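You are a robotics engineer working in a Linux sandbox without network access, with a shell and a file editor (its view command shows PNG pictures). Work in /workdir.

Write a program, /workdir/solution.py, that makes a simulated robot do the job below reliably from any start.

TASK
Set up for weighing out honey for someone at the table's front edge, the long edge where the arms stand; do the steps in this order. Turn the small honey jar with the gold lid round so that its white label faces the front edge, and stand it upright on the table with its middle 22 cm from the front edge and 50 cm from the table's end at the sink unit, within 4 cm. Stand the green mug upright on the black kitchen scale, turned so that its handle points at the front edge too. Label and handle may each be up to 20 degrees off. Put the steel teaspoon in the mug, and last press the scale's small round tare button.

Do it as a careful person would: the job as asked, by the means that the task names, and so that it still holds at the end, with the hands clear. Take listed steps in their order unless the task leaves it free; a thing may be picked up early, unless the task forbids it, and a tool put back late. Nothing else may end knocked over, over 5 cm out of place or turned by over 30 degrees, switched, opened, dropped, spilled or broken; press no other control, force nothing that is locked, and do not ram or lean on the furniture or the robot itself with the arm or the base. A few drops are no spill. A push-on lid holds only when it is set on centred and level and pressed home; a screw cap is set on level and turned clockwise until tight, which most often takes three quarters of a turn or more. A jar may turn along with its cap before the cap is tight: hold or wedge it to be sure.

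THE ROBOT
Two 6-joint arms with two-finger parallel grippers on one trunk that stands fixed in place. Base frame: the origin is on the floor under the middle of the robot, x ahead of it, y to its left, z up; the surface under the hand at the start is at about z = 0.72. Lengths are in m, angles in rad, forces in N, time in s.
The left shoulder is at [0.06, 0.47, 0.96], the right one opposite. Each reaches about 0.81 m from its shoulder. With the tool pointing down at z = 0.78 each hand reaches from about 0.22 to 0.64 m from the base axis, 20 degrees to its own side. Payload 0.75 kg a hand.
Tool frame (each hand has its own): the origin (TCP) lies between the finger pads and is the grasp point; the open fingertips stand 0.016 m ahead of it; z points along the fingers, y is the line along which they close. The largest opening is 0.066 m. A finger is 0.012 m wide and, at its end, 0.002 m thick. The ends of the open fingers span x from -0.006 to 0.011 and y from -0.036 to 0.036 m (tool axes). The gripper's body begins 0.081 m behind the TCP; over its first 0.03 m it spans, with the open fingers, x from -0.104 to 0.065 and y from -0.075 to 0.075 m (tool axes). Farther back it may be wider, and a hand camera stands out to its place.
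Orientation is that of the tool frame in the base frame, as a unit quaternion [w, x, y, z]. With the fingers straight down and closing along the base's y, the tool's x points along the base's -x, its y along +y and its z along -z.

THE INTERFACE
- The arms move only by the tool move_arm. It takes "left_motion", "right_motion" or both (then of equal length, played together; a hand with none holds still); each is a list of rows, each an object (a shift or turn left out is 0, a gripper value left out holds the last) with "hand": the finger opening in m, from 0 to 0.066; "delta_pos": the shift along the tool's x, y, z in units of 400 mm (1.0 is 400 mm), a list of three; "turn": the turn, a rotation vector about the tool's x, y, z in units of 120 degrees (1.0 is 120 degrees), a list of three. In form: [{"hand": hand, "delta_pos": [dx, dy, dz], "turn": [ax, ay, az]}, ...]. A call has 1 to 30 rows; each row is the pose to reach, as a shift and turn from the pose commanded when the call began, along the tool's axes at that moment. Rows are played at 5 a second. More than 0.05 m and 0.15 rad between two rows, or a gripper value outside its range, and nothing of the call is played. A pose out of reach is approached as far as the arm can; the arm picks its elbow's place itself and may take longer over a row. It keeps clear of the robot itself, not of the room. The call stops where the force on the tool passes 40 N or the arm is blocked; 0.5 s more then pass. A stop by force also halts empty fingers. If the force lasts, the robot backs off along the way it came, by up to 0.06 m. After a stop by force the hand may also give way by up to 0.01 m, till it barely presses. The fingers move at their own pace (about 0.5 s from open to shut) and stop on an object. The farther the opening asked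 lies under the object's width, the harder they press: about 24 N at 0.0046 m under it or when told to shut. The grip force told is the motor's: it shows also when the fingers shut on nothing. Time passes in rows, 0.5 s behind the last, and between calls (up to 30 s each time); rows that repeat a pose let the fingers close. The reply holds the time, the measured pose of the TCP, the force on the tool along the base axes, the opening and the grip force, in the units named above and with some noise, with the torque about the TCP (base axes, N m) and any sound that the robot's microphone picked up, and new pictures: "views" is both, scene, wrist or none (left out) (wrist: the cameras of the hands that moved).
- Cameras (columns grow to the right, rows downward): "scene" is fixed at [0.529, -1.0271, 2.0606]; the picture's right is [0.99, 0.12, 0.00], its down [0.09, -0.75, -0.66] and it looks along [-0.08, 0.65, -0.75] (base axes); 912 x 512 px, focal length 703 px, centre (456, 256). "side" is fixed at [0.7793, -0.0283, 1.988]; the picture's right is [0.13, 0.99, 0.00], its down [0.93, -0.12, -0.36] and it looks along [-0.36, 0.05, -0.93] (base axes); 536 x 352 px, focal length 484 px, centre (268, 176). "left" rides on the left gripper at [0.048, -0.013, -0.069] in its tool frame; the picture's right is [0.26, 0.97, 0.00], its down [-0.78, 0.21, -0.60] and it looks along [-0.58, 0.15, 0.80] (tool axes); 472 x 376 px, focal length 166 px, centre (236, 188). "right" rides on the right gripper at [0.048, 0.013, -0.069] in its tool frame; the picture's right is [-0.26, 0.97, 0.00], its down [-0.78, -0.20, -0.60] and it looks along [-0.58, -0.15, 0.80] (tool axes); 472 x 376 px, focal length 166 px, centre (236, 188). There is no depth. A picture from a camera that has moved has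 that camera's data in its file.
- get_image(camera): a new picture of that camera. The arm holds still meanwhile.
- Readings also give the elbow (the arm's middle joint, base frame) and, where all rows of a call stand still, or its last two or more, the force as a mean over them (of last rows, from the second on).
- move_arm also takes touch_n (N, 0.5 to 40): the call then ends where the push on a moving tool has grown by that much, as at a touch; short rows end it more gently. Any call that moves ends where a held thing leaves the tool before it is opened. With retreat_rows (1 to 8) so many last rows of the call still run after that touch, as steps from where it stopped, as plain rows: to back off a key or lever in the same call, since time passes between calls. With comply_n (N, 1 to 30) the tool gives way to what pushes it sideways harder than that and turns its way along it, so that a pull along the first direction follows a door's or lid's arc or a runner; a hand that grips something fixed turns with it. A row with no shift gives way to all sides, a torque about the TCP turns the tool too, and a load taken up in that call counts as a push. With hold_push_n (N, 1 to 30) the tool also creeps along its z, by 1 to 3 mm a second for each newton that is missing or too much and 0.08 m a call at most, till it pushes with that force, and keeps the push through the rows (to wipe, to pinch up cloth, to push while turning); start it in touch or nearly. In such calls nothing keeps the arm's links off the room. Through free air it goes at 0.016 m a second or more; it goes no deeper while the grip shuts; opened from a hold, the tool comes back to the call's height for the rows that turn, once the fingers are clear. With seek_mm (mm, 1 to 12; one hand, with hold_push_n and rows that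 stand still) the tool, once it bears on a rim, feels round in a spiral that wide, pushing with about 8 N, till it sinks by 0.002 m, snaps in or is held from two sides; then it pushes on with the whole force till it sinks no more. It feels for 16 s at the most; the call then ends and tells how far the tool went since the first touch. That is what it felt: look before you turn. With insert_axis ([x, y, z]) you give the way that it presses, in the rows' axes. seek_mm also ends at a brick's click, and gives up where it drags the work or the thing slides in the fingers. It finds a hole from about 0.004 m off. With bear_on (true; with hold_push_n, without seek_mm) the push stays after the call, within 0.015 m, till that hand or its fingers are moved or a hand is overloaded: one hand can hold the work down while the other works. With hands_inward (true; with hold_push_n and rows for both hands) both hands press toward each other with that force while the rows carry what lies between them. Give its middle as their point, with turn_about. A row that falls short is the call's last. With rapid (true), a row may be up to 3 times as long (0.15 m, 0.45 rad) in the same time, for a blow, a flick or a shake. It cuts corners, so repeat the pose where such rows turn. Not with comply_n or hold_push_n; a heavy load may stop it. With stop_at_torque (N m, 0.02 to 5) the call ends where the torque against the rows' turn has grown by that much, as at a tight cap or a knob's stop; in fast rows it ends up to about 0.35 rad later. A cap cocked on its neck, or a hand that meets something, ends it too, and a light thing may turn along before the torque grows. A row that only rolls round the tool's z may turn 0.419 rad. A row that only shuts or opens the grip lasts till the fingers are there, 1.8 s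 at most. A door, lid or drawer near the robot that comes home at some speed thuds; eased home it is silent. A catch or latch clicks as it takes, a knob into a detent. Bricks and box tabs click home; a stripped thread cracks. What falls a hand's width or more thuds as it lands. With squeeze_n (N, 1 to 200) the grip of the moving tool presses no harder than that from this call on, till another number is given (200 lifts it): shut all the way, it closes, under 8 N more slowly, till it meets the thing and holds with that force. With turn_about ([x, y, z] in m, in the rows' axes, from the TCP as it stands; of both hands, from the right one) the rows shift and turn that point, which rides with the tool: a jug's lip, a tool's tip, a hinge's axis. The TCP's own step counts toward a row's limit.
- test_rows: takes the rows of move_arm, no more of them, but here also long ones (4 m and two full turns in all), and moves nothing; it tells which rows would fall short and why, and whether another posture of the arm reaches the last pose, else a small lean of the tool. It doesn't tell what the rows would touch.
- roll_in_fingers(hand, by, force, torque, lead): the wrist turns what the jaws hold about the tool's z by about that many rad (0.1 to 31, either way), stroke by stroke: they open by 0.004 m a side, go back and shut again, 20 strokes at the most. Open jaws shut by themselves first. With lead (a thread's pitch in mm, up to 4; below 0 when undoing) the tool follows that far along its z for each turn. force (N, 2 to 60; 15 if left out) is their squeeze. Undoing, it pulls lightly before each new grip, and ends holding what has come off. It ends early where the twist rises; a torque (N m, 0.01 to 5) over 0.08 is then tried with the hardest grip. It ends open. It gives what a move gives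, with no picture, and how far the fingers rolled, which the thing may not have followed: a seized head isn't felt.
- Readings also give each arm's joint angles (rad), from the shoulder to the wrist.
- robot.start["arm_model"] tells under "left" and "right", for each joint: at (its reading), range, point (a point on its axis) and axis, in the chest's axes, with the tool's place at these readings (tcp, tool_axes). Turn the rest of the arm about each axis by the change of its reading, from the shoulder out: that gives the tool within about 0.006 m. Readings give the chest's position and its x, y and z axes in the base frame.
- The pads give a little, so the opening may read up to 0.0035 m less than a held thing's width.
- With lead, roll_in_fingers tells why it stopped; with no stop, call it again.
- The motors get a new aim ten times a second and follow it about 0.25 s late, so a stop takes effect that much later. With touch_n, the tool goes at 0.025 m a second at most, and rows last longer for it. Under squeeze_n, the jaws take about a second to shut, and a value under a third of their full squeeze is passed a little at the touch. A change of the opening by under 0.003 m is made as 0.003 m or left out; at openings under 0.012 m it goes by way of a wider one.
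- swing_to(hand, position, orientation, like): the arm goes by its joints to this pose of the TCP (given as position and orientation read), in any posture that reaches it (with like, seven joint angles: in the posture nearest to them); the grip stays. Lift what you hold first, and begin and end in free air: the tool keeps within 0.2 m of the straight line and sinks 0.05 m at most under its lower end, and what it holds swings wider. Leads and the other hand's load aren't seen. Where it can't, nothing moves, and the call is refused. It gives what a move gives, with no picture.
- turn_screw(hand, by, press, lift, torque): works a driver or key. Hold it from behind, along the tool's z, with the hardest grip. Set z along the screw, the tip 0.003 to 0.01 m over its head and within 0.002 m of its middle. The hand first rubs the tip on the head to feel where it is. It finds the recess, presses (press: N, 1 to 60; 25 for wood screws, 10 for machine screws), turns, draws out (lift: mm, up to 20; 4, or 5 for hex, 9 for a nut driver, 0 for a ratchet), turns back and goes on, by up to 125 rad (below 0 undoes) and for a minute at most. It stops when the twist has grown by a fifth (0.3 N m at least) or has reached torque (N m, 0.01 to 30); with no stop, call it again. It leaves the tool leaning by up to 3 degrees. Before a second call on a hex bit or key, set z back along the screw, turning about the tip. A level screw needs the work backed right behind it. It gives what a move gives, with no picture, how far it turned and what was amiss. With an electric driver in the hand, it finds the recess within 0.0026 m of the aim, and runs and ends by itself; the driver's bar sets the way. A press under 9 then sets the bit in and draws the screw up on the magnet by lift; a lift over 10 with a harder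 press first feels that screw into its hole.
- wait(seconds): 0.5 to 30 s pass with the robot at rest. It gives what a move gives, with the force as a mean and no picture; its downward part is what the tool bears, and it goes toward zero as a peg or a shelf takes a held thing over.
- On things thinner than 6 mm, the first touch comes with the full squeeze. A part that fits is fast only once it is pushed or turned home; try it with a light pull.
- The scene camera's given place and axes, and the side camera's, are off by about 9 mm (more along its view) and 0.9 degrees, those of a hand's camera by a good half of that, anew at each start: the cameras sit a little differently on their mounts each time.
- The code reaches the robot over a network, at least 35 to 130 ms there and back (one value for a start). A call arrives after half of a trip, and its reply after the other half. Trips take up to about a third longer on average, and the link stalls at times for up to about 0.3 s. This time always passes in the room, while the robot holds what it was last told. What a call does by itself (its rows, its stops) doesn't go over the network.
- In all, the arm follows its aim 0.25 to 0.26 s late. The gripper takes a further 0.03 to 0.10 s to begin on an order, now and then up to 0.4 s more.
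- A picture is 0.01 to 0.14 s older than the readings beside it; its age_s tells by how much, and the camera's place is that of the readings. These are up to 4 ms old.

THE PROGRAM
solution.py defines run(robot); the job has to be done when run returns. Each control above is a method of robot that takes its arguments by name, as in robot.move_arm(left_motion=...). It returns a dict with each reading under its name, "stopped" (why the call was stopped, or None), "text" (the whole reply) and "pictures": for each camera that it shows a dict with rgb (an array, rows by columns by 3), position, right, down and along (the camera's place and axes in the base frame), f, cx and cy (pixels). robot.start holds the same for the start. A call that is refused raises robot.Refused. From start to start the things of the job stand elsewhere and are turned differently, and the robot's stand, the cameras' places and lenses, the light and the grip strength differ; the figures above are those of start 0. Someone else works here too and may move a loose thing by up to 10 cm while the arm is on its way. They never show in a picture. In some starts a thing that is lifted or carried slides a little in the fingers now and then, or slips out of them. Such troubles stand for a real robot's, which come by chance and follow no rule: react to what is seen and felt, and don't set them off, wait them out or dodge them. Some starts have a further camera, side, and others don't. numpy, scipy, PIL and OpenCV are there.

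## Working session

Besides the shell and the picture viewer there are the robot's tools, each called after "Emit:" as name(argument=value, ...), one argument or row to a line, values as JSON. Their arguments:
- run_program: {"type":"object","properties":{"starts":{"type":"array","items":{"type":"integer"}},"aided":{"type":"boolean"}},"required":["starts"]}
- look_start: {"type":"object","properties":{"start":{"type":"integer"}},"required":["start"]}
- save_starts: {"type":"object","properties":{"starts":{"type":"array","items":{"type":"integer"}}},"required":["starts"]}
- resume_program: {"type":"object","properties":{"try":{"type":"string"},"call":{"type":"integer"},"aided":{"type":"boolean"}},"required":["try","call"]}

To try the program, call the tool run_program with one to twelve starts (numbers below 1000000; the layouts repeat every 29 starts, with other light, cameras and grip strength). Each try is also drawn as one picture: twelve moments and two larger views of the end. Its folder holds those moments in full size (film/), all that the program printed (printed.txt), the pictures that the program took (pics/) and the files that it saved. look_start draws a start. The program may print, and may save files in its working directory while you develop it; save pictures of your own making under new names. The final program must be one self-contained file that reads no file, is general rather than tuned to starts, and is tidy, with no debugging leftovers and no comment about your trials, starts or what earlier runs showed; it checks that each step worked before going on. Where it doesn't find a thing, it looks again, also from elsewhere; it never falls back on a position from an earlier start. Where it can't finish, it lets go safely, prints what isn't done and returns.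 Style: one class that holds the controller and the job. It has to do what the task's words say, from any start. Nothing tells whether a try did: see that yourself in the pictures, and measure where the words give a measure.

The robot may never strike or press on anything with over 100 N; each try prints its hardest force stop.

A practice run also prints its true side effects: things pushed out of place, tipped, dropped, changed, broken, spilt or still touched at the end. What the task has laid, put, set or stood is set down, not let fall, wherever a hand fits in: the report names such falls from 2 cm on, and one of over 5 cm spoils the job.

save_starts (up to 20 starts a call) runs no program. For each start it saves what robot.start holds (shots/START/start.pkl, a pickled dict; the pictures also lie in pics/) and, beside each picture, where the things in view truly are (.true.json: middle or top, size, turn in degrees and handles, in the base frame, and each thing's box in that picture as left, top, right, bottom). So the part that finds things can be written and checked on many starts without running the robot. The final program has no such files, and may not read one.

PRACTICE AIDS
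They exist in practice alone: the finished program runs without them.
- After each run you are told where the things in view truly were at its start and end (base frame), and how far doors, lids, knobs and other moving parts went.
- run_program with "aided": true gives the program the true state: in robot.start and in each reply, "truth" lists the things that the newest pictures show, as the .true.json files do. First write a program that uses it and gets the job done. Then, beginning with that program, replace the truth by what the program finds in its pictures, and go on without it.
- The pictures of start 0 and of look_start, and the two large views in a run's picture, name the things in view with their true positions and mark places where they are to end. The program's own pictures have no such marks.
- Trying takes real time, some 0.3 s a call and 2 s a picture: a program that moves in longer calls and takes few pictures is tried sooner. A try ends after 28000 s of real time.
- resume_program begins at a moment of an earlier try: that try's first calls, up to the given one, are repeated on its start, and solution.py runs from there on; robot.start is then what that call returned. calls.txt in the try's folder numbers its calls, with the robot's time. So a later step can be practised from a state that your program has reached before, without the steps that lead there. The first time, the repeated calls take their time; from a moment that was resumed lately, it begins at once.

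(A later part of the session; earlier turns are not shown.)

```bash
                arm.command, arm.adrift = self.joints(arm), True
                raise Trouble(self.reading["stopped"])

    def follow(self, arm, path):
        """Go along a path of joint readings, each joint's command leading by its friction, and learn that lead."""
        lead, commands = np.zeros(6), []
        for joints, step in zip(path, np.diff(np.vstack([self.joints(arm), path]), axis=0)):
            lead = np.clip(lead + step / 0.002, -1, 1)
            commands.append(joints + friction(arm, joints, lead))
        self.send(arm, commands)
        short = np.clip(path[-1] - self.joints(arm), -0.008, 0.008)
        arm.lag = LAG + np.clip(arm.lag - LAG + 0.6 * short * [lead == -1, lead == 1], -0.015, 0.015)

    def line(self, arm, target, step=0.012, tolerance=None):
        """Move the tool straight to a pose; with a tolerance, go on till it is that near."""
        path = joints_for(arm, straight(self.tool(arm), target, step))
        if not playable(arm, path):
            raise Trouble("out of reach")
        self.follow(arm, path)
        for _ in range(4 if tolerance else 0):
            if length(self.miss(arm, target)) > tolerance:
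                self.follow(arm, path[-1:])

    def miss(self, arm, target):
        """Where the fingertips are, in the axes of the pose that they should have."""
        return carry(np.linalg.inv(target) @ self.tool(arm), [TIP])[0] - TIP

    def lower(self, arm, depth, press):
        """Go down in small steps till the hand trails by `press` more than in free air. True if it did."""
        start = self.tool(arm)
        path = joints_for(arm, shifted(start, -np.arange(0, depth + press, 0.002)[:, None] * UP))
        lead = friction(arm, path[0], np.clip((path[-1] - path[0]) / 0.008, -1, 1))
        trails = []
        for count, joints in enumerate(path):
            self.send(arm, [joints + lead])
            trails.append(self.tool(arm)[2, 3] - start[2, 3] + 0.002 * count)
            if trails[-1] - np.clip(min(trails[2:], default=0), 0, 0.003) > press:
                return True
        return False

    def relax(self, arm):
        self.send(arm, [self.at_rest(arm)])

    def set_opening(self, arm, opening):
        arm.opening = opening
        self.send(arm, [self.at_rest(arm)] * 5)

    def travel(self, arm, goal, load=None):
        """Go to these joint readings, as high up as it takes to stay clear of everything."""
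        for other in self.arms.values():
            if other is not arm and length(self.joints(other) - self.home(other)) > 0.2 and length(goal - self.home(arm)) > 0:
                self.travel(other, self.home(other))
        if arm.adrift:
            self.anchor(arm)
        here = self.joints(arm)
        opening = max(arm.opening, self.width(arm))
        wanted = min(0.03, room(self.places, arm, np.array([here, goal]), opening, load=load).min() - 0.003)
        best, most = None, -np.inf
        for first, second in sorted(product(np.arange(0, 0.61, 0.15), repeat=2), key=sum):
            path = joint_path([here, raised(arm, here, first), raised(arm, goal, second), goal])
            least = room(self.places, arm, path, opening, load=load).min()
            if slack(arm, path).min() > min(0, slack(arm, here) - 0.01) and least > most:
                best, most = path, least
            if most >= wanted:
                break
        if most < min(wanted, 0.01):
            raise Trouble("no free way")
        self.follow(arm, best)

    def home(self, arm):
        return joints_for(arm, tool_pose(np.array([0.26, 0.45 * arm.sign, 1.07]), -0.3 * arm.sign, 0.0))

    def park(self):
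        for arm in self.arms.values():
            if length(self.joints(arm) - self.home(arm)) > 0.2:
                self.travel(arm, self.home(arm))

    # ------------------------------------------------------------ looking

    def snap(self, name):
        """A new picture as a view."""
        arm = self.arms.get(name)
        if arm:
            self.relax(arm)
        picture = self.robot.get_image(camera=name)["pictures"][name]
        axes = Rotation.from_matrix(np.transpose([picture["right"], picture["down"], picture["along"]])).as_matrix()
        view = Record(name=name, arm=arm, rgb=np.float32(picture["rgb"]), f=picture["f"],
                      centre=np.array([picture["cx"], picture["cy"]]) - 0.5, mount=pose(axes, picture["position"]))
        if arm:
            view.joints, view.opening = self.joints(arm), self.width(arm)
            view.mount = np.linalg.inv(self.read_pose(arm)) @ view.mount
        self.prepare(view)
        return view

    def prepare(self, view):
        view.pose = camera_pose(view, self.errors[view.name])
        view.clear = clear_of_fingers(view)
        if view.name in self.wood:
            add_colours(view, self.wood[view.name])

    def survey(self, stations):
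        """Views of the whole table, from both hands and from the fixed cameras."""
        views = []
        for arm in self.arms.values():
            for x, y, z, yaw, tilt in stations:
                self.travel(arm, joints_for(arm, tool_pose(np.array([x, y * arm.sign, z]), yaw * arm.sign, tilt)))
                views.append(self.snap(arm.side))
        self.park()
        return views + [self.snap(name) for name in self.errors if name not in HANDS]

    def calibrate(self, views):
        """Find the errors of arms and cameras. True if both hands are well tied in."""
        by_camera = {name: [view for view in views if view.name == name] for name in self.errors}
        outlines = {}
        for side, arm in self.arms.items():
            outlines[side] = find_fingers(by_camera[side])
            arm.error[12:] = least_squares(
                lambda shift: finger_misfit(by_camera[side][0], outlines[side], np.append(arm.error[:12], shift)),
                np.zeros(3), loss="soft_l1", x_scale=0.001).x
        for step, search, only_wood in ((0.004, 22, False), (0.004, 8, False), (0.0015, 12, True), (0.0015, 4, True)):
            for name, own in by_camera.items():
                for view in own:
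                    self.prepare(view)
                self.wood[name] = wood_colour(own)
                for view in own:
                    add_colours(view, self.wood[name])
            matches = adjust_cameras(views, self.errors, outlines, step, search, only_wood)
        for side, arm in self.arms.items():
            arm.fingers = least_squares(lambda shift: finger_misfit(by_camera[side][0], outlines[side], arm.error, shift),
                                        np.zeros(3), loss="soft_l1", x_scale=0.001).x
        for view in views:
            self.prepare(view)
        return all(matches[side] > 300 and len(outlines[side][0]) > 40 for side in HANDS)

    def floor(self, places):
        """The height of what a thing at each place would stand on."""
        if "scale" not in self.places:
            return TABLE
        points = np.column_stack([places[:, :2], np.full(len(places), TABLE + 0.001)])
        return TABLE + SCALE_TOP * (distance_to(SOLIDS["scale"], self.places["scale"], points) < 0)

    def spot(self, name, views, near=None, span=0.13):
        """A thing's place if the views show it well, near a place or anywhere; else None."""
        if near is None:
            near, span = ((0.25, -0.4), (0.1, 0.3)) if name == "table" else ((0.52, 0.05), (0.28, 0.62))
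        found = locate(views, name, near[:2], np.broadcast_to(span, 2), self.floor if name in HANDLING else lambda _: TABLE)
        if name == "jar":
            found.place[3], found.doubt = label_direction(views, found.place)
        return found if found.score > CONVINCING[name] else None

    def look_around(self, point, count):
        """Yield close views of a point, each from another side."""
        yaw, tilt, distance = spread(np.arange(-180, 180, 15) * DEG, np.array([10, 25, 40]) * DEG, [0.13, 0.18]).T
        tools = tool_pose(point, yaw, tilt) @ pose(origin=-distance[:, None] * UP)
        merits = 0.5 - np.abs(tilt - 28 * DEG) - 3 * distance
        for _ in range(count):
            options = []
            for arm in self.arms.values():
                joints = joints_for(arm, tools)
                free = (slack(arm, joints) > 0.08) & (room(self.places, arm, joints, OPEN) > 0.035)
                merit = np.where(free, merits - 0.12 * length(joints - self.joints(arm)), -np.inf)
                merit -= 0.5 * (length(self.joints(arm) - self.home(arm)) < 0.2)
                options.append((merit.max(), merit.argmax(), arm, joints))
            merit, best, arm, joints = max(options, key=lambda option: option[0])
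            if merit == -np.inf:
                return
            arm.opening = OPEN
            self.travel(arm, joints[best])
            yield self.snap(arm.side)
            merits = merits - np.maximum(np.cos(1.6 * np.minimum(np.abs(wrap(yaw - yaw[best])), 1)), 0)

    def find(self, name):
        """Measure a thing's place anew: from nearby, or else by a survey of the table."""
        views, expected = [], self.places[name]
        for view in self.look_around(expected[:3] + 0.04 * UP * (name != "spoon"), 4):
            views.append(view)
            found = self.spot(name, views, expected) if len(views) > 1 else None
            if found and found.seen > 0.5 and getattr(found, "doubt", 0) < 20 * DEG:
                break
        else:
            found = self.spot(name, self.survey(SURVEY))
        if not found:
            raise Trouble(f"the {name} is not to be seen")
        self.places[name] = found.place

    def find_all(self):
        views = self.survey(SURVEY)
        if not self.calibrate(views):
            raise Trouble("no calibration")
        for name in SHAPES:
            found = self.spot(name, views) if name != "panel" else None
            if found:
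                self.places[name] = found.place

    # ------------------------------------------------------------ planning a move

    def goals(self, name):
        """Poses in which a thing may end, and their costs."""
        if name == "spoon":
            return spoon_in_mug(self.places["mug"])
        offsets = spread(*[np.arange(-2, 3) * (0.011 if name == "jar" else 0.008)] * 2, [0], [0])
        offsets = offsets[length(offsets) < 0.026]
        return standing(self.goal(name) + offsets), 25 * length(offsets)

    def goal(self, name):
        table = self.places["table"]
        middle = carry(standing(table), [JAR_GOAL]) if name == "jar" else carry(standing(self.places["scale"]), [PAN])
        return np.append(middle[0], table[3] + np.pi)

    def free_around(self, name, frames):
        """How near a thing at these poses would be to the others."""
        points = carry(frames, body_points(name)) + 0.001 * UP
        return np.min([distance_to(SOLIDS[other], place, points).min(-1) for other, place in self.places.items()
                       if other not in (name, "table")], 0)

    def merits(self, arm, name, frames, lift=LIFT):
        """For each pose of a thing and each grip: up to 1 with room and reach to spare, and -inf if it can't be done."""
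        tools = frames[:, None] @ grips(name)[0]
        joints = joints_for(arm, np.stack([tools, tools @ ahead(-HANDLING[name].back), shifted(tools, lift * UP)]))
        reach = np.where(np.abs(joints - joints[0]).max((0, -1)) < 1, slack(arm, joints).min(0), 0)
        space = np.zeros_like(reach)
        touching = (name, "table", "scale")
        space[reach > 0.03] = room({**self.places, name: self.places[name] - 9 * np.eye(4)[2]}, arm, joints[:2, reach > 0.03],
                                   HANDLING[name].opening, touching).min(0)
        return np.where((reach > 0.03) & (space > 0.008), (np.minimum(reach / 0.3, 1) + np.minimum(space / 0.03, 1)) / 2, -np.inf)

    def carry_way(self, arm, name, grip, end):
        """The lowest free way on which a thing gets to this pose upright: its height and its joint path; or None."""
        start = self.places[name]
        turn = wrap(bearing(end[:3, 0]) - start[3])
        for lift, turn in product((LIFT, 0.05, 0.13), (turn, turn - 2 * np.pi * np.sign(turn))):
            frames = upright_way(start + [0, 0, lift, 0], np.append(end[:3, 3] + lift * UP, start[3] + turn))
            path = joints_for(arm, frames @ grip)
            if playable(arm, path) and room(self.places, arm, path, HANDLING[name].opening,
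                                            load=Record(name=name, grip=grip)).min() > 0.01:
                return lift, path
        return None

    def plan(self, name):
        """The best next move of a thing: to its goal, or else to a free place from which the goal can be reached."""
        tools, grip_costs = grips(name)
        goals, goal_costs = self.goals(name)
        if name == "jar":
            goal_costs = goal_costs + np.where(self.free_around(name, goals) > 0.008, 0, np.inf)
        start = standing(self.places[name][None])
        taking = {side: self.merits(arm, name, start)[0] - grip_costs for side, arm in self.arms.items()}
        ending = {side: self.merits(arm, name, goals, INSERT if name == "spoon" else LIFT) - goal_costs[:, None]
                  for side, arm in self.arms.items()}
        direct = {side: taking[side] + ending[side] for side in HANDS}
        move = self.best_move(name, goals, direct, name == "spoon")
        if move and move.merit > 0.9:
            return move
        corner = standing(self.places["table"])
        spots = carry(corner, spread(np.arange(0.1, 0.33, 0.055), np.arange(0.11, 0.8, 0.06), [0]))
        spots = np.vstack([spots, self.places[name][:3]] + ([self.goal(name)[:3]] if name == "jar" else []))
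        stages = standing(np.array([np.append(spot, yaw) for spot in spots for yaw in np.arange(-180, 180, 30) * DEG]))
        stages = stages[self.free_around(name, stages) > 0.03]
        there = {side: self.merits(arm, name, stages) for side, arm in self.arms.items()}
        onward = np.max([(there[side] - grip_costs + ending[side].max(0)).max(1) for side in HANDS], 0)
        detour = length(stages[:, :3, 3] - start[0, :3, 3]) + length(stages[:, :3, 3] - goals[0, :3, 3])
        staged = self.best_move(name, stages, {side: (taking[side] + there[side] + (onward - detour)[:, None]) / 2 - 0.3
                                               for side in HANDS}, False)
        moves = [each for each in (move, staged) if each]
        if not moves:
            raise Trouble(f"no way to move the {name}")
        return max(moves, key=lambda each: each.merit)

    def best_move(self, name, ends, merits, into_mug):
        merits = np.array([merits[side] for side in HANDS])
        tools = grips(name)[0]
        for index in np.argsort(-merits, axis=None)[:150]:
            side, end, grip = np.unravel_index(index, merits.shape)
            arm = self.arms[HANDS[side]]
            if merits.flat[index] > -np.inf and (into_mug or self.carry_way(arm, name, tools[grip], ends[end])):
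                return Record(name=name, arm=arm, grip=tools[grip], end=ends[end], merit=merits.flat[index], into_mug=into_mug)
        return None

    # ------------------------------------------------------------ making a move

    def take(self, move):
        """Look at the thing from just before the grip, reach for it and shut the fingers on it."""
        name, arm, handling = move.name, move.arm, HANDLING[move.name]
        place = self.places[name]
        arm.opening = OPEN
        self.travel(arm, joints_for(arm, standing(place) @ move.grip @ ahead(-handling.back)))
        found = self.spot(name, [self.snap(arm.side)], place, 0.03)
        if not found or length((found.place - place)[:2]) > 0.012:
            raise Trouble(f"the {name} is not where it was")
        place[:2] = found.place[:2]
        if name == "spoon":
            place[3] = found.place[3]
        target = standing(place) @ move.grip
        arm.opening = handling.opening
        self.line(arm, target @ ahead(-0.022), 0.008, 0.0015)
        if name == "spoon":
            self.line(arm, shifted(target, 0.008 * UP), 0.005, 0.002)
            self.lower(arm, 0.012, 0.002)
        else:
            self.line(arm, target, 0.005, 0.002)
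        if length(self.miss(arm, target)) > 0.006:
            raise Trouble(f"the fingers don't get to the {name}")
        self.set_opening(arm, 0.0)
        self.check_grip(move)

    def check_grip(self, move):
        least, most = HANDLING[move.name].widths
        if not least <= self.width(move.arm) <= most:
            raise Trouble(f"the {move.name} is not in the grip")

    def set_down(self, move):
        """Carry the thing low and upright, and lower it till it stands."""
        name, arm = move.name, move.arm
        way = self.carry_way(arm, name, move.grip, move.end)
        if not way:
            raise Trouble("no free way")
        self.line(arm, shifted(standing(self.places[name]), way[0] * UP) @ move.grip, 0.007)
        self.check_grip(move)
        self.follow(arm, way[1])
        self.check_grip(move)
        self.line(arm, shifted(move.end, 0.014 * UP) @ move.grip, 0.006, 0.003)
        self.lower(arm, 0.02, 0.002 if name == "spoon" else 0.004)
        self.places[name] = np.append(move.end[:3, 3], bearing(move.end[:3, 0]))

    def insert(self, move):
        """Bring the spoon over the mug, bowl down, and lower it till its tip is on the floor."""
        arm = move.arm
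        self.line(arm, shifted(self.tool(arm), LIFT * UP), 0.007)
        self.check_grip(move)
        self.snap(arm.side)
        self.travel(arm, joints_for(arm, shifted(move.end, INSERT * UP) @ move.grip), move)
        self.check_grip(move)
        self.snap(arm.side)
        self.line(arm, shifted(move.end, 0.03 * UP) @ move.grip, 0.008, 0.003)
        self.line(arm, move.end @ move.grip, 0.005, 0.003)
        self.snap(arm.side)
        del self.places["spoon"]

    def let_go(self, move):
        arm, handling = move.arm, HANDLING[move.name]
        self.set_opening(arm, handling.opening)
        self.line(arm, self.tool(arm) @ ahead(-handling.back), 0.007)
        if move.into_mug:
            self.places["spoon in mug"] = self.places["mug"]

    def in_place(self, name):
        if name == "spoon":
            return "spoon in mug" in self.places
        off = self.places[name] - self.goal(name)
        return length(off[:3]) < 0.03 and abs(wrap(off[3])) < 9 * DEG

    def put(self, name):
        for _ in range(6):
            if self.in_place(name):
                return
            move = self.plan(name)
            try:
                self.take(move)
                (self.insert if move.into_mug else self.set_down)(move)
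                self.let_go(move)
            except Trouble as trouble:
                print(f"Trying again: {trouble}")
                self.set_opening(move.arm, HANDLING[name].opening)
                self.line(move.arm, shifted(self.tool(move.arm), 0.05 * UP))
            if name in self.places:
                self.find(name)
            else:
                list(self.look_around(self.places["mug"][:3] + 0.07 * UP, 3))
        raise Trouble(f"the {name} does not get to its place")

    def press_tare(self):
        button = carry(standing(self.places["scale"]), [BUTTON])[0]
        yaw, tilt = spread(np.arange(-180, 180, 15) * DEG, np.array([-20, -10, 0, 10, 20, 30]) * DEG).T
        tools = tool_pose(button, yaw, tilt)
        options = []
        for arm in self.arms.values():
            joints = joints_for(arm, np.stack([tools, shifted(tools, 0.05 * UP)]))
            space = np.minimum(room(self.places, arm, joints[0], 0, ("scale", "table")), room(self.places, arm, joints[1], OPEN))
            merit = np.minimum(slack(arm, joints).min(0) / 0.3, 1) + np.minimum(space / 0.03, 1) * 2 - np.abs(tilt)
            merit[slack(arm, joints).min(0) < 0.03] = -np.inf
            options.append((merit.max(), merit.argmax(), arm))
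        _, best, arm = max(options, key=lambda option: option[0])
        arm.opening = OPEN
        self.travel(arm, joints_for(arm, shifted(tools[best], 0.05 * UP)))
        view = self.snap(arm.side)
        found = self.spot("panel", [view], self.places["scale"], 0.012)
        if found:
            button = carry(standing(found.place), [BUTTON])[0]
        target = tool_pose(button, yaw[best], tilt[best])
        self.set_opening(arm, 0.0)
        self.line(arm, shifted(target, 0.025 * UP), 0.008, 0.0015)
        self.line(arm, shifted(target, 0.01 * UP), 0.005, 0.0015)
        self.lower(arm, 0.016, 0.006)
        self.line(arm, shifted(target, 0.05 * UP), 0.008)
        self.set_opening(arm, OPEN)
        self.snap(arm.side)

    def do(self):
        self.find_all()
        for name in ("jar", "mug", "spoon"):
            self.put(name)
        self.press_tare()
        self.park()
EOF
cat >> src/a_head.py <<'EOF'
INSERT = 0.11
JAR_GOAL = np.array([0.22, 0.5, 0])
CONVINCING = {"table": 0.25, "scale": 0.45, "panel": 0.4, "kettle": 0.25, "kettle base": 0.2, "jar": 0.25, "mug": 0.17, "spoon": 0.3}
EOF
cat > devrun.py <<'EOF'


import pickle, traceback
def run(robot):
    np.set_printoptions(precision=1,suppress=True,linewidth=170)
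    job=HoneySetup(robot); log=[]; lag=[]; out=[]; stack=[]
    def say(*a): out.append('%6.1f %s'%(job.reading['time'],'  '*len(stack))+' '.join(str(x) for x in a))
    class Spy:
        start=robot.start; Refused=robot.Refused; n=0
        def move_arm(s,**k):
            s.n+=1; r=robot.move_arm(**k)
            if r['stopped']: say('STOP',r['stopped'])
            for line in r['text'].split('\n'):
                if 'sound' in line or 'heard' in line: say('SOUND',line)
            return r
        def swing_to(s,**k): s.n+=1; return robot.swing_to(**k)
        def wait(s,**k): s.n+=1; return robot.wait(**k)
        def get_image(s,camera):
            s.n+=1; r=robot.get_image(camera=camera); rd={k:v for k,v in job.reading.items() if k!='pictures'}
            if 'truth' in r: rd['truth']=r['truth']
            rd['stack']=list(stack); rd['places']={k:v.copy() for k,v in job.places.items()}
            log.append((camera,rd,r['pictures'][camera])); say('pic',len(log)-1,camera); return r
    job.robot=Spy()
    def show(x):
        if isinstance(x,Record):
            if hasattr(x,'side'): return x.side
            if hasattr(x,'grip'):
                g=x.grip; return '<%s %s tilt %.0f yaw %.0f end %s merit %.2f>'%(x.name,x.arm.side,np.degrees(np.arcsin(g[2,0]*-1)),np.degrees(bearing(-g[:3,0])),np.append(x.end[:3,3]*1e3,bearing(x.end[:3,0])/DEG),x.merit)
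            if hasattr(x,'score'): return '%s score %.2f seen %.2f doubt %.0f'%(x.place*[1e3,1e3,1e3,1/DEG],x.score,x.seen,getattr(x,'doubt',0)/DEG)
            return ''
        if isinstance(x,(str,bool,float,np.bool_)) or x is None: return str(x)
        return ''
    def wrapm(name):
        f=getattr(job,name)
        def g(*a,**k):
            head=name+' '+' '.join(show(x) for x in a); deep=name not in ('spot','line','lower','set_opening','plan','calibrate','travel')
            if deep: say(head,'call',job.robot.n); stack.append(head)
            n0=job.robot.n
            try: r=f(*a,**k)
            except Trouble as e: say('TROUBLE in',name,e); raise
            finally:
                if deep: stack.pop()
            if name=='line': say(head,'miss',job.miss(a[0],a[1])*1e3,'calls',job.robot.n-n0,'w %.1f'%(job.width(a[0])*1e3))
            elif name=='lower': say(head,r,'tips',carry(job.tool(a[0]),[TIP])[0]*1e3,'F',job.reading[a[0].side+'_force'],'calls',job.robot.n-n0)
            elif name=='set_opening': say(head,'w %.1f'%(job.width(a[0])*1e3),'f',job.reading[a[0].side+'_finger_force'])
            elif name=='travel': say(head,'calls',job.robot.n-n0,'w %.1f'%(job.width(a[0])*1e3))
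            elif not deep or r is not None and name!='survey': say(head,'->',show(r))
            return r
        setattr(job,name,g)
    for n in 'spot line lower set_opening plan calibrate travel find take set_down insert let_go put press_tare survey see_spoon_in_mug shows_zero in_hand recover'.split():
        if hasattr(job,n): wrapm(n)
    f=job.follow
    def follow(arm,path):
        j0=job.joints(arm); f(arm,path); lag.append((arm.side,j0,path,arm.command.copy(),job.joints(arm),list(stack)))
    job.follow=follow
    try: job.do()
    except Exception: out.append(traceback.format_exc()); print(traceback.format_exc()[-300:])
    finally:
        pickle.dump(dict(start=robot.start,log=log,lag=lag),open('log.pkl','wb'))
        pickle.dump(dict(errors=job.errors,fingers={s:a.fingers for s,a in job.arms.items()},wood=job.wood),open('cal.pkl','wb'))
        open('trace.txt','w').write('\n'.join(out)+'\n')
EOF
./build.sh devrun.py
python3 - <<'EOF'
s=open('/workdir/dev_replay.py').read()
s=s.replace("job.relax=lambda arm:None\n","job.relax=lambda arm:None; job.views=[]\n").replace("job.reading=r; job.snap(c)","job.reading=r; job.views.append(job.snap(c)); job.views[-1].info=r")
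open('/workdir/dev_replay.py','w').write(s)
EOF
cat > t9.py <<'EOF'
from dev_replay import *
from dev_common import truth, load
import sys
np.set_printoptions(precision=0,suppress=True,linewidth=170)
def desc(x):
    g=x.grip; return '%s t%.0f m%.2f'%(x.arm.side[0],np.degrees(np.arcsin(-g[2,0])),x.merit)
for s in (map(int,sys.argv[1:]) if sys.argv[1:] else range(29)):
    T=truth(s)
    try: P=true_places(T)
    except KeyError as e: print(s,'missing',e); continue
    class R: start=load(s)
    job=HoneySetup(R()); job.places.update({k:v for k,v in P.items() if k!='panel'}); t0=time.time(); txt=''
    for name in ('jar','mug','spoon'):
        txt+=' | '+name+': '
        for k in range(3):
            if job.in_place(name): break
            try: m=job.plan(name)
            except Trouble as e: txt+='FAIL'; break
            txt+=desc(m)
            if m.into_mug: txt+=' tool tilt %.0f'%np.degrees(np.arccos(-(m.end@m.grip)[2,2])); break
            txt+=' lift %.0f'%(1e3*job.carry_way(m.arm,name,m.grip,m.end)[0])
            job.places[name]=np.append(m.end[:3,3],bearing(m.end[:3,0])); txt+=str((job.places[name]-job.goal(name))[:2]*1e3)+' '
    print(s,txt,'%.0fs'%(time.time()-t0))
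EOF
python3 t9.py
```

```text
0  | jar: l t35 m1.80 lift 32[0. 0.]  | mug: r t0 m2.00 lift 32[0. 0.]  | spoon: l t-15 m1.63 tool tilt 67 1s
1  | jar: l t12 m2.00 lift 32[0. 0.]  | mug: r t0 m2.00 lift 32[0. 0.]  | spoon: l t-28 m1.75 tool tilt 54 1s
2  | jar: l t12 m2.00 lift 32[0. 0.]  | mug: r t0 m2.00 lift 32[0. 0.]  | spoon: l t-15 m1.43 tool tilt 67 1s
3  | jar: l t24 m1.71 lift 32[0. 0.]  | mug: r t0 m1.87 lift 32[0. 0.]  | spoon: l t-15 m1.44 tool tilt 67 1s
4  | jar: l t12 m2.00 lift 32[0. 0.]  | mug: r t0 m2.00 lift 32[0. 0.]  | spoon: l t-28 m1.75 tool tilt 54 1s
5  | jar: l t35 m1.80 lift 32[0. 0.]  | mug: r t0 m2.00 lift 32[0. 0.]  | spoon: l t0 m1.47 tool tilt 72 1s
6  | jar: r t12 m2.00 lift 32[0. 0.]  | mug: r t0 m2.00 lift 32[0. 0.]  | spoon: l t-28 m1.24 lift 32[ 52. 389.] r t-28 m1.53 tool tilt 54 1s
7  | jar: l t12 m2.00 lift 32[0. 0.]  | mug: r t0 m2.00 lift 32[0. 0.]  | spoon: l t0 m1.23 tool tilt 72 1s
8  | jar: l t35 m1.59 lift 32[0. 0.]  | mug: r t-12 m1.78 lift 32[0. 0.]  | spoon: l t-28 m1.75 tool tilt 54 1s
9  | jar: l t35 m1.73 lift 32[0. 0.]  | mug: r t24 m1.14 lift 32[0. 0.]  | spoon: l t-15 m1.25 tool tilt 67 1s
10  | jar: l t12 m2.00 lift 32[0. 0.]  | mug: r t0 m2.00 lift 32[0. 0.]  | spoon: FAIL 1s
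11  | jar: l t24 m1.78 lift 32[0. 0.]  | mug: r t0 m2.00 lift 32[0. 0.]  | spoon: l t-15 m1.50 tool tilt 67 1s
12  | jar: l t12 m2.00 lift 32[0. 0.]  | mug: r t0 m2.00 lift 32[0. 0.]  | spoon: l t0 m1.47 tool tilt 72 1s
13  | jar: l t24 m1.90 lift 32[0. 0.]  | mug: r t0 m2.00 lift 32[0. 0.]  | spoon: l t-28 m1.62 tool tilt 54 1s
14  | jar: l t35 m1.69 lift 32[0. 0.]  | mug: r t0 m2.00 lift 32[0. 0.]  | spoon: l t-28 m1.73 tool tilt 54 1s
15  | jar: l t12 m2.00 lift 32[0. 0.]  | mug: r t0 m2.00 lift 32[0. 0.]  | spoon: l t0 m1.04 lift 130[-91. 319.] l t-28 m1.75 tool tilt 54 1s
16  | jar: l t12 m2.00 lift 32[0. 0.]  | mug: r t0 m2.00 lift 32[0. 0.]  | spoon: l t-28 m1.75 tool tilt 54 1s
17  | jar: l t12 m2.00 lift 32[0. 0.]  | mug: r t0 m2.00 lift 32[0. 0.]  | spoon: l t-15 m1.57 tool tilt 67 1s
18  | jar: l t12 m2.00 lift 32[0. 0.]  | mug: r t0 m2.00 lift 32[0. 0.]  | spoon: l t-15 m1.63 tool tilt 67 1s
19  | jar: l t35 m1.51 lift 32[0. 0.]  | mug: r t0 m2.00 lift 32[0. 0.]  | spoon: l t-28 m1.75 tool tilt 54 1s
20  | jar: l t12 m2.00 lift 32[0. 0.]  | mug: r t0 m2.00 lift 32[0. 0.]  | spoon: l t0 m1.47 tool tilt 72 1s
21  | jar: l t35 m1.62 lift 32[0. 0.]  | mug: r t0 m2.00 lift 32[0. 0.]  | spoon: l t-28 m1.73 tool tilt 54 1s
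22  | jar: l t35 m1.80 lift 32[0. 0.]  | mug: r t0 m2.00 lift 32[0. 0.]  | spoon: l t-28 m1.75 tool tilt 54 1s
23  | jar: l t24 m1.90 lift 32[0. 0.]  | mug: r t0 m2.00 lift 32[0. 0.]  | spoon: l t-15 m1.33 tool tilt 67 1s
24  | jar: l t35 m1.70 lift 32[0. 0.]  | mug: r t0 m2.00 lift 32[0. 0.]  | spoon: l t-28 m1.75 tool tilt 54 1s
25  | jar: l t12 m2.00 lift 32[0. 0.]  | mug: r t0 m2.00 lift 32[0. 0.]  | spoon: l t0 m1.11 tool tilt 72 1s
26  | jar: l t35 m1.80 lift 32[0. 0.]  | mug: r t0 m2.00 lift 32[0. 0.]  | spoon: l t-15 m1.43 tool tilt 67 1s
27  | jar: l t35 m1.78 lift 32[0. 0.]  | mug: r t0 m2.00 lift 32[0. 0.]  | spoon: l t0 m1.34 tool tilt 72 1s
28  | jar: l t24 m1.90 lift 32[0. 0.]  | mug: r t-12 m1.56 lift 32[0. 0.]  | spoon: l t-28 m1.75 tool tilt 54 1s
```

Emit:
run_program(
  starts=[0,4],
  aided=true,
)

```text
start 0: the program ran to its end; ended at 325 s after 178 calls; force stops 6, the hardest at 40 N; side effects: none; picture: runs/008_start0/film.png
truly, at the start (base frame, m): honey jar middle [0.585, 0.06, 0.768], turned -52.0 degrees; pale worktable top top [0.578, 0.36, 0.72], turned -90.0 degrees; mug middle [0.489, -0.249, 0.767], turned -18.0 degrees; kitchen scale pan top [0.418, -0.05, 0.738], turned -90.0 degrees; teaspoon middle [0.367, 0.281, 0.727], turned 44.0 degrees; kitchen scale tare button middle [0.314, -0.105, 0.739], slid to -0.0 (shut 0.0, open 0.002); kitchen scale middle [0.4, -0.05, 0.729], turned -90.0 degrees; lid middle [0.585, 0.06, 0.812], turned -52.0 degrees; tear strip middle [0.671, -0.151, 0.725], turned -90.0 degrees; kettle switch middle [0.522, 0.498, 0.937], turned to 0.0 degrees (shut 0.0, open 14.0)
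truly, at the end (base frame, m): honey jar middle [0.518, 0.106, 0.768], turned -55.0 degrees; pale worktable top top [0.578, 0.36, 0.72], turned -90.0 degrees; mug middle [0.489, -0.249, 0.767], turned -18.0 degrees; kitchen scale pan top [0.418, -0.05, 0.738], turned -90.0 degrees; teaspoon middle [0.367, 0.281, 0.727], turned 44.0 degrees; kitchen scale tare button middle [0.314, -0.105, 0.739], slid to -0.0 (shut 0.0, open 0.002); lid middle [0.518, 0.106, 0.812], turned -55.0 degrees; kettle base middle [0.68, 0.22, 0.732], turned -90.0 degrees; kitchen scale middle [0.4, -0.05, 0.729], turned -90.0 degrees; kettle switch middle [0.522, 0.498, 0.937], turned to 0.0 degrees (shut 0.0, open 14.0); sponge middle [0.45, -0.72, 0.926]; tear strip middle [0.671, -0.151, 0.725], turned -90.0 degrees; kettle base cord middle [0.883, 0.135, 0.741]; drink sachet middle [0.712, -0.15, 0.725], turned -90.0 degrees; kettle plug middle [0.942, 0.08, 0.86], turned -90.0 degrees; electric kettle middle [0.58, 0.539, 0.829], turned -145.0 degrees
truly, parts that move: kitchen scale tare button slides from 0 (shut) to 2 (open) mm: -0 at the start, -0 to -0 on the way, -0 at the end; kettle switch turns from 0 (shut) to 14 (open) degrees: 0 at the start, 0 to 0 on the way, 0 at the end; kettle lid turns from 0 (shut) to 78 (open) degrees: -0 at the start, -0 to -0 on the way, -0 at the end; top left sink unit drawer slides from 0 (shut) to 475 (open) mm: 0 at the start, 0 to 0 on the way, 0 at the end
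Trying again: stopped in row 3 (left hand): the force on the tool passed its limit at 40 N (the readings are from after the stop); the commanded pose is now the measured one
Trying again: stopped in row 2 (left hand): the force on the tool passed its limit at 40 N (the readings are from after the stop); the commanded pose is now the measured one
Trying again: stopped in row 2 (left hand): the force on the tool passed its limit at 40 N (the readings are from after the stop); the commanded pose is now the measured one
Trying again: stopped in row 2 (left hand): the force on the tool passed its limit at 40 N (the readings are from after the stop); the commanded pose is now the measured one
Trying again: stopped in row 2 (left hand): the force on the tool passed its limit at 40 N (the readings are from after the stop); the commanded pose is now the measured one
Trying again: stopped in row 3 (left hand): the force on the tool passed its limit at 40 N (the readings are from after the stop); the commanded pose is now the measured one
lution.py", line 1118, in do
    self.put(name)
    ~~~~~~~~^^^^^^
  File "solution.py", line 1159, in g
    try: r=f(*a,**k)
           ~^^^^^^^^
  File "solution.py", line 1086, in put
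    raise Trouble(f"the {name} does not get to its place")
<run_path>.Trouble: the jar does not get to its place

start 4: the program ran to its end; ended at 438 s after 232 calls; force stops 2, the hardest at 40 N; side effects: none; picture: runs/008_start4/film.png
truly, at the start (base frame, m): honey jar middle [0.531, 0.15, 0.768], turned 11.0 degrees; pale worktable top top [0.578, 0.36, 0.72], turned -90.0 degrees; mug middle [0.474, -0.272, 0.767], turned -104.0 degrees; kitchen scale pan top [0.418, -0.05, 0.738], turned -90.0 degrees; teaspoon middle [0.374, 0.257, 0.727], turned -83.0 degrees; kitchen scale tare button middle [0.314, -0.105, 0.739], slid to -0.0 (shut 0.0, open 0.002); kettle switch middle [0.522, 0.498, 0.937], turned to 0.0 degrees (shut 0.0, open 14.0); kettle lid middle [0.609, 0.559, 0.926], turned to -0.0 degrees (shut 0.0, open 78.0); electric kettle middle [0.58, 0.539, 0.829], turned -145.0 degrees; kitchen scale middle [0.4, -0.05, 0.729], turned -90.0 degrees
truly, at the end (base frame, m): honey jar middle [0.425, 0.134, 0.768], turned -92.0 degrees; pale worktable top top [0.578, 0.36, 0.72], turned -90.0 degrees; mug middle [0.434, -0.076, 0.785], turned -75.0 degrees; kitchen scale pan top [0.418, -0.05, 0.738], turned -90.0 degrees; teaspoon middle [0.374, 0.257, 0.727], turned -83.0 degrees; kitchen scale tare button middle [0.314, -0.105, 0.739], slid to -0.0 (shut 0.0, open 0.002); kitchen scale middle [0.4, -0.05, 0.729], turned -90.0 degrees; lid middle [0.425, 0.134, 0.812], turned -92.0 degrees; tear strip middle [0.671, -0.151, 0.725], turned -90.0 degrees; kettle switch middle [0.522, 0.498, 0.937], turned to 0.0 degrees (shut 0.0, open 14.0); drink sachet middle [0.712, -0.15, 0.725], turned -90.0 degrees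; tear strip middle [0.672, -0.25, 0.725], turned -90.0 degrees; drink sachet middle [0.713, -0.25, 0.725], turned -90.0 degrees; kettle base middle [0.68, 0.22, 0.732], turned -90.0 degrees; kettle lid middle [0.609, 0.559, 0.926], turned to -0.0 degrees (shut 0.0, open 78.0); sugar pourer middle [0.87, -0.06, 0.787], turned -70.0 degrees
truly, parts that move: kitchen scale tare button slides from 0 (shut) to 2 (open) mm: -0 at the start, -0 to -0 on the way, -0 at the end; kettle switch turns from 0 (shut) to 14 (open) degrees: 0 at the start, 0 to 0 on the way, 0 at the end; kettle lid turns from 0 (shut) to 78 (open) degrees: -0 at the start, -0 to -0 on the way, -0 at the end; top left sink unit drawer slides from 0 (shut) to 475 (open) mm: 0 at the start, 0 to 0 on the way, 0 at the end
Trying again: stopped in row 3 (left hand): the force on the tool passed its limit at 40 N (the readings are from after the stop); the commanded pose is now the measured one
Trying again: the mug is not where it was
Trying again: stopped in row 22 (right hand): the force on the tool passed its limit at 40 N (the readings are from after the stop); the commanded pose is now the measured one
e.arm, shifted(self.tool(move.arm), 0.05 * UP))
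    ~~~~~~~~~^^^^^^^^^^^^^^^^^^^^^^^^^^^^^^^^^^^^^^^^^^^^^^^^^^^
  File "solution.py", line 1159, in g
    try: r=f(*a,**k)
           ~^^^^^^^^
  File "solution.py", line 736, in line
    raise Trouble("out of reach")
<run_path>.Trouble: out of reach
```

```bash
cd /workdir && cut -c1-170 runs/008_start4/trace.txt | grep -v -E ' pic | travel ' | head -70; cut -c1-170 runs/008_start0/trace.txt | grep -v -E ' pic | travel ' | sed -n 10,40p
```

```text
   0.0 survey  call 0
 115.6 calibrate  -> True
 115.6 spot table  -> [ 203.  -368.6  720.    -0.3] score 0.58 seen 2.40 doubt 0
 115.6 spot scale  -> [398.1 -50.3 720.   -1. ] score 0.77 seen 2.93 doubt 0
 115.6 spot kettle  -> [613.7 566.8 720.    0. ] score 0.49 seen 0.89 doubt 0
 115.6 spot kettle base  -> [676.7 218.1 720.    0. ] score 0.36 seen 1.48 doubt 0
 115.6 spot jar  -> [528.5 148.3 720.  -78. ] score 0.44 seen 1.33 doubt 9
 115.6 spot mug  -> [ 473.5 -253.9  720.  -102.8] score 0.43 seen 1.62 doubt 0
 115.6 spot spoon  -> [379.5 209.7 720.  -83. ] score 0.66 seen 4.57 doubt 0
 115.6 put jar call 57
 115.6   plan jar -> <jar left tilt 12 yaw 120 end [425.5 130.2 720.  179.7] merit 2.00>
 115.6   take <jar left tilt 12 yaw 120 end [425.5 130.2 720.  179.7] merit 2.00> call 57
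 151.6     spot jar   0.03 -> [ 528.6  149.   720.  -162.6] score 0.58 seen 0.31 doubt 360
 156.3     line left  0.008 0.0015 miss [-0.2 -1.9 -1.3] calls 5 w 66.1
 158.0     line left  0.005 0.002 miss [-0.2 -1.5 -0.1] calls 1 w 66.1
 159.7     set_opening left 0.0 w 57.7 f 32.9
 159.7   set_down <jar left tilt 12 yaw 120 end [425.5 130.2 720.  179.7] merit 2.00> call 69
 161.3     line left  0.007 miss [ 6.9  5.6 18.8] calls 1 w 57.7
 161.3     STOP stopped in row 3 (left hand): the force on the tool passed its limit at 40 N (the readings are from after the stop); the commanded pose is now the measure
 162.7     TROUBLE in set_down stopped in row 3 (left hand): the force on the tool passed its limit at 40 N (the readings are from after the stop); the commanded pose is 
 164.4   set_opening left 0.066 w 66.1 f 0.0
 166.0   line left  miss [ -3.4  -3.4 -19.9] calls 1 w 66.1
 166.0   find jar call 73
 178.1     spot jar   -> [514.2 156.3 720.  -78. ] score 0.63 seen 0.79 doubt 9
 178.1   plan jar -> <jar left tilt 12 yaw 135 end [425.5 130.2 720.  179.7] merit 2.00>
 178.1   take <jar left tilt 12 yaw 135 end [425.5 130.2 720.  179.7] merit 2.00> call 81
 186.1     spot jar   0.03 -> [ 517.4  156.2  720.  -162.6] score 0.47 seen 0.31 doubt 360
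 187.7     line left  0.008 0.0015 miss [-0.   0.2  0.3] calls 1 w 66.1
 189.4     line left  0.005 0.002 miss [-0.   0.4 -0.2] calls 1 w 66.1
 191.0     set_opening left 0.0 w 57.7 f 32.9
 191.0   set_down <jar left tilt 12 yaw 135 end [425.5 130.2 720.  179.7] merit 2.00> call 88
 192.7     line left  0.007 miss [2.7 2.9 8.9] calls 1 w 57.7
 203.0     line left  0.006 0.003 miss [1.3 0.5 2.6] calls 5 w 57.7
 210.6     lower left 0.02 0.004 True tips [426.9 129.8 805. ] F [1.1, -0.2, 10.1] calls 9
 210.6   let_go <jar left tilt 12 yaw 135 end [425.5 130.2 720.  179.7] merit 2.00> call 105
 212.2     set_opening left 0.066 w 66.1 f 0.1
 214.3     line left  0.007 miss [-1.7 -0.9 -4.8] calls 1 w 66.1
 214.3   find jar call 107
 226.1     spot jar   -> [423.4 133.1 720.  180. ] score 0.60 seen 0.80 doubt 9
 226.1 put mug call 114
 226.1   plan mug -> <mug right tilt 0 yaw -150 end [416.1 -50.6 738.  179.7] merit 2.00>
 226.1   take <mug right tilt 0 yaw -150 end [416.1 -50.6 738.  179.7] merit 2.00> call 114
 246.1     spot mug   0.03 -> [ 474.4 -254.   720.   -99.8] score 0.30 seen 0.20 doubt 0
 248.7     line right  0.008 0.0015 miss [ 0.2 -1.3 -0.6] calls 2 w 39.9
 250.4     line right  0.005 0.002 miss [0.2 0.  0.1] calls 1 w 39.9
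 252.0     set_opening right 0.0 w 4.6 f 33.0
 252.0   set_down <mug right tilt 0 yaw -150 end [416.1 -50.6 738.  179.7] merit 2.00> call 124
 253.7     line right  0.007 miss [0.6 1.1 9.3] calls 1 w 4.6
 259.0     line right  0.006 0.003 miss [-0.1  0.2  2.1] calls 1 w 4.6
 267.4     lower right 0.02 0.004 True tips [435.5 -82.1 807.7] F [13.7, 11.9, 13.1] calls 10
 267.4   let_go <mug right tilt 0 yaw -150 end [416.1 -50.6 738.  179.7] merit 2.00> call 137
 269.1     set_opening right 0.04 w 39.5 f 0.0
 271.5     line right  0.007 miss [-0.6  0.   0.2] calls 1 w 39.5
 271.5   find mug call 139
 286.0     spot mug   -> [416.7 -50.3 738.   39.2] score 0.65 seen 0.61 doubt 0
 286.0   plan mug -> <mug right tilt 0 yaw -120 end [416.1 -50.6 738.  179.7] merit 2.00>
 286.0   take <mug right tilt 0 yaw -120 end [416.1 -50.6 738.  179.7] merit 2.00> call 147
 291.4     spot mug   0.03 -> [ 415.7  -50.   738.  -179.2] score 0.21 seen 0.30 doubt 0
 294.3     line right  0.008 0.0015 miss [ 1.  -0.4 -0.9] calls 2 w 39.5
 298.5     line right  0.005 0.002 miss [ 0.5  0.8 -0.4] calls 4 w 39.9
 300.1     set_opening right 0.0 w 7.7 f 32.6
 300.1   set_down <mug right tilt 0 yaw -120 end [416.1 -50.6 738.  179.7] merit 2.00> call 157
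 301.8     line right  0.007 miss [-2.4 -2.7  5.9] calls 1 w 4.9
 312.0     line right  0.006 0.003 miss [0.9 0.3 2.7] calls 3 w 4.9
 317.1     lower right 0.02 0.004 True tips [447.5 -70.7 814.5] F [-15.2, -15.9, 7.0] calls 6
 317.1   let_go <mug right tilt 0 yaw -120 end [416.1 -50.6 738.  179.7] merit 2.00> call 169
 318.8     set_opening right 0.04 w 39.9 f 0.1
 321.2     line right  0.007 miss [-1.5 -0.8 -5.5] calls 1 w 39.9
 321.2   find mug call 171
 336.3     spot mug   -> [415.3 -51.6 738.   88.4] score 0.57 seen 0.61 doubt 0
 109.4 put jar call 57
 109.4   plan jar -> <jar left tilt 35 yaw 105 end [ 421.7  128.5  720.  -179.8] merit 1.80>
 109.4   take <jar left tilt 35 yaw 105 end [ 421.7  128.5  720.  -179.8] merit 1.80> call 57
 143.4     spot jar   0.03 -> [ 581.5   59.7  720.  -141. ] score 0.48 seen 0.36 doubt 9
 144.9     line left  0.008 0.0015 miss [ 1.2 -0.5  0. ] calls 1 w 65.9
 146.5     line left  0.005 0.002 miss [ 0.5 -0.4  0.1] calls 1 w 65.9
 148.0     set_opening left 0.0 w 58.3 f 24.2
 148.0   set_down <jar left tilt 35 yaw 105 end [ 421.7  128.5  720.  -179.8] merit 1.80> call 65
 149.6     line left  0.007 miss [24.3  0.6 20.5] calls 1 w 58.3
 149.6     STOP stopped in row 3 (left hand): the force on the tool passed its limit at 40 N (the readings are from after the stop); the commanded pose is now the measure
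 150.6     TROUBLE in set_down stopped in row 3 (left hand): the force on the tool passed its limit at 40 N (the readings are from after the stop); the commanded pose is 
 152.1   set_opening left 0.066 w 65.9 f 0.0
 153.7   line left  miss [-19.    0.3 -15.2] calls 1 w 65.9
 153.7   find jar call 69
 165.1     spot jar   -> [ 571.6   68.7  720.  -141. ] score 0.52 seen 0.82 doubt 9
 165.1   plan jar -> <jar left tilt 24 yaw 105 end [ 421.7  128.5  720.  -179.8] merit 1.80>
 165.1   take <jar left tilt 24 yaw 105 end [ 421.7  128.5  720.  -179.8] merit 1.80> call 77
 173.3     spot jar   0.03 -> [571.6  68.5 720.  153. ] score 0.41 seen 0.37 doubt 141
 176.1     line left  0.008 0.0015 miss [-0.   0.9  0. ] calls 3 w 65.9
 177.7     line left  0.005 0.002 miss [-0.1  1.5 -0.6] calls 1 w 65.9
 179.2     set_opening left 0.0 w 58.3 f 23.9
 179.2   set_down <jar left tilt 24 yaw 105 end [ 421.7  128.5  720.  -179.8] merit 1.80> call 86
 180.8     line left  0.007 miss [16.3 -0.  20.3] calls 1 w 58.3
 180.8     STOP stopped in row 2 (left hand): the force on the tool passed its limit at 40 N (the readings are from after the stop); the commanded pose is now the measure
 181.8     TROUBLE in set_down stopped in row 2 (left hand): the force on the tool passed its limit at 40 N (the readings are from after the stop); the commanded pose is 
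 183.3   set_opening left 0.066 w 65.9 f 0.0
 184.9   line left  miss [-15.9   1.1 -22.1] calls 1 w 65.9
 184.9   find jar call 90
 197.4     spot jar   -> [ 559.5   75.1  720.  -136.5] score 0.53 seen 0.78 doubt 12
 197.4   plan jar -> <jar left tilt 24 yaw 90 end [ 421.7  128.5  720.  -179.8] merit 1.90>
 197.4   take <jar left tilt 24 yaw 90 end [ 421.7  128.5  720.  -179.8] merit 1.90> call 98
```

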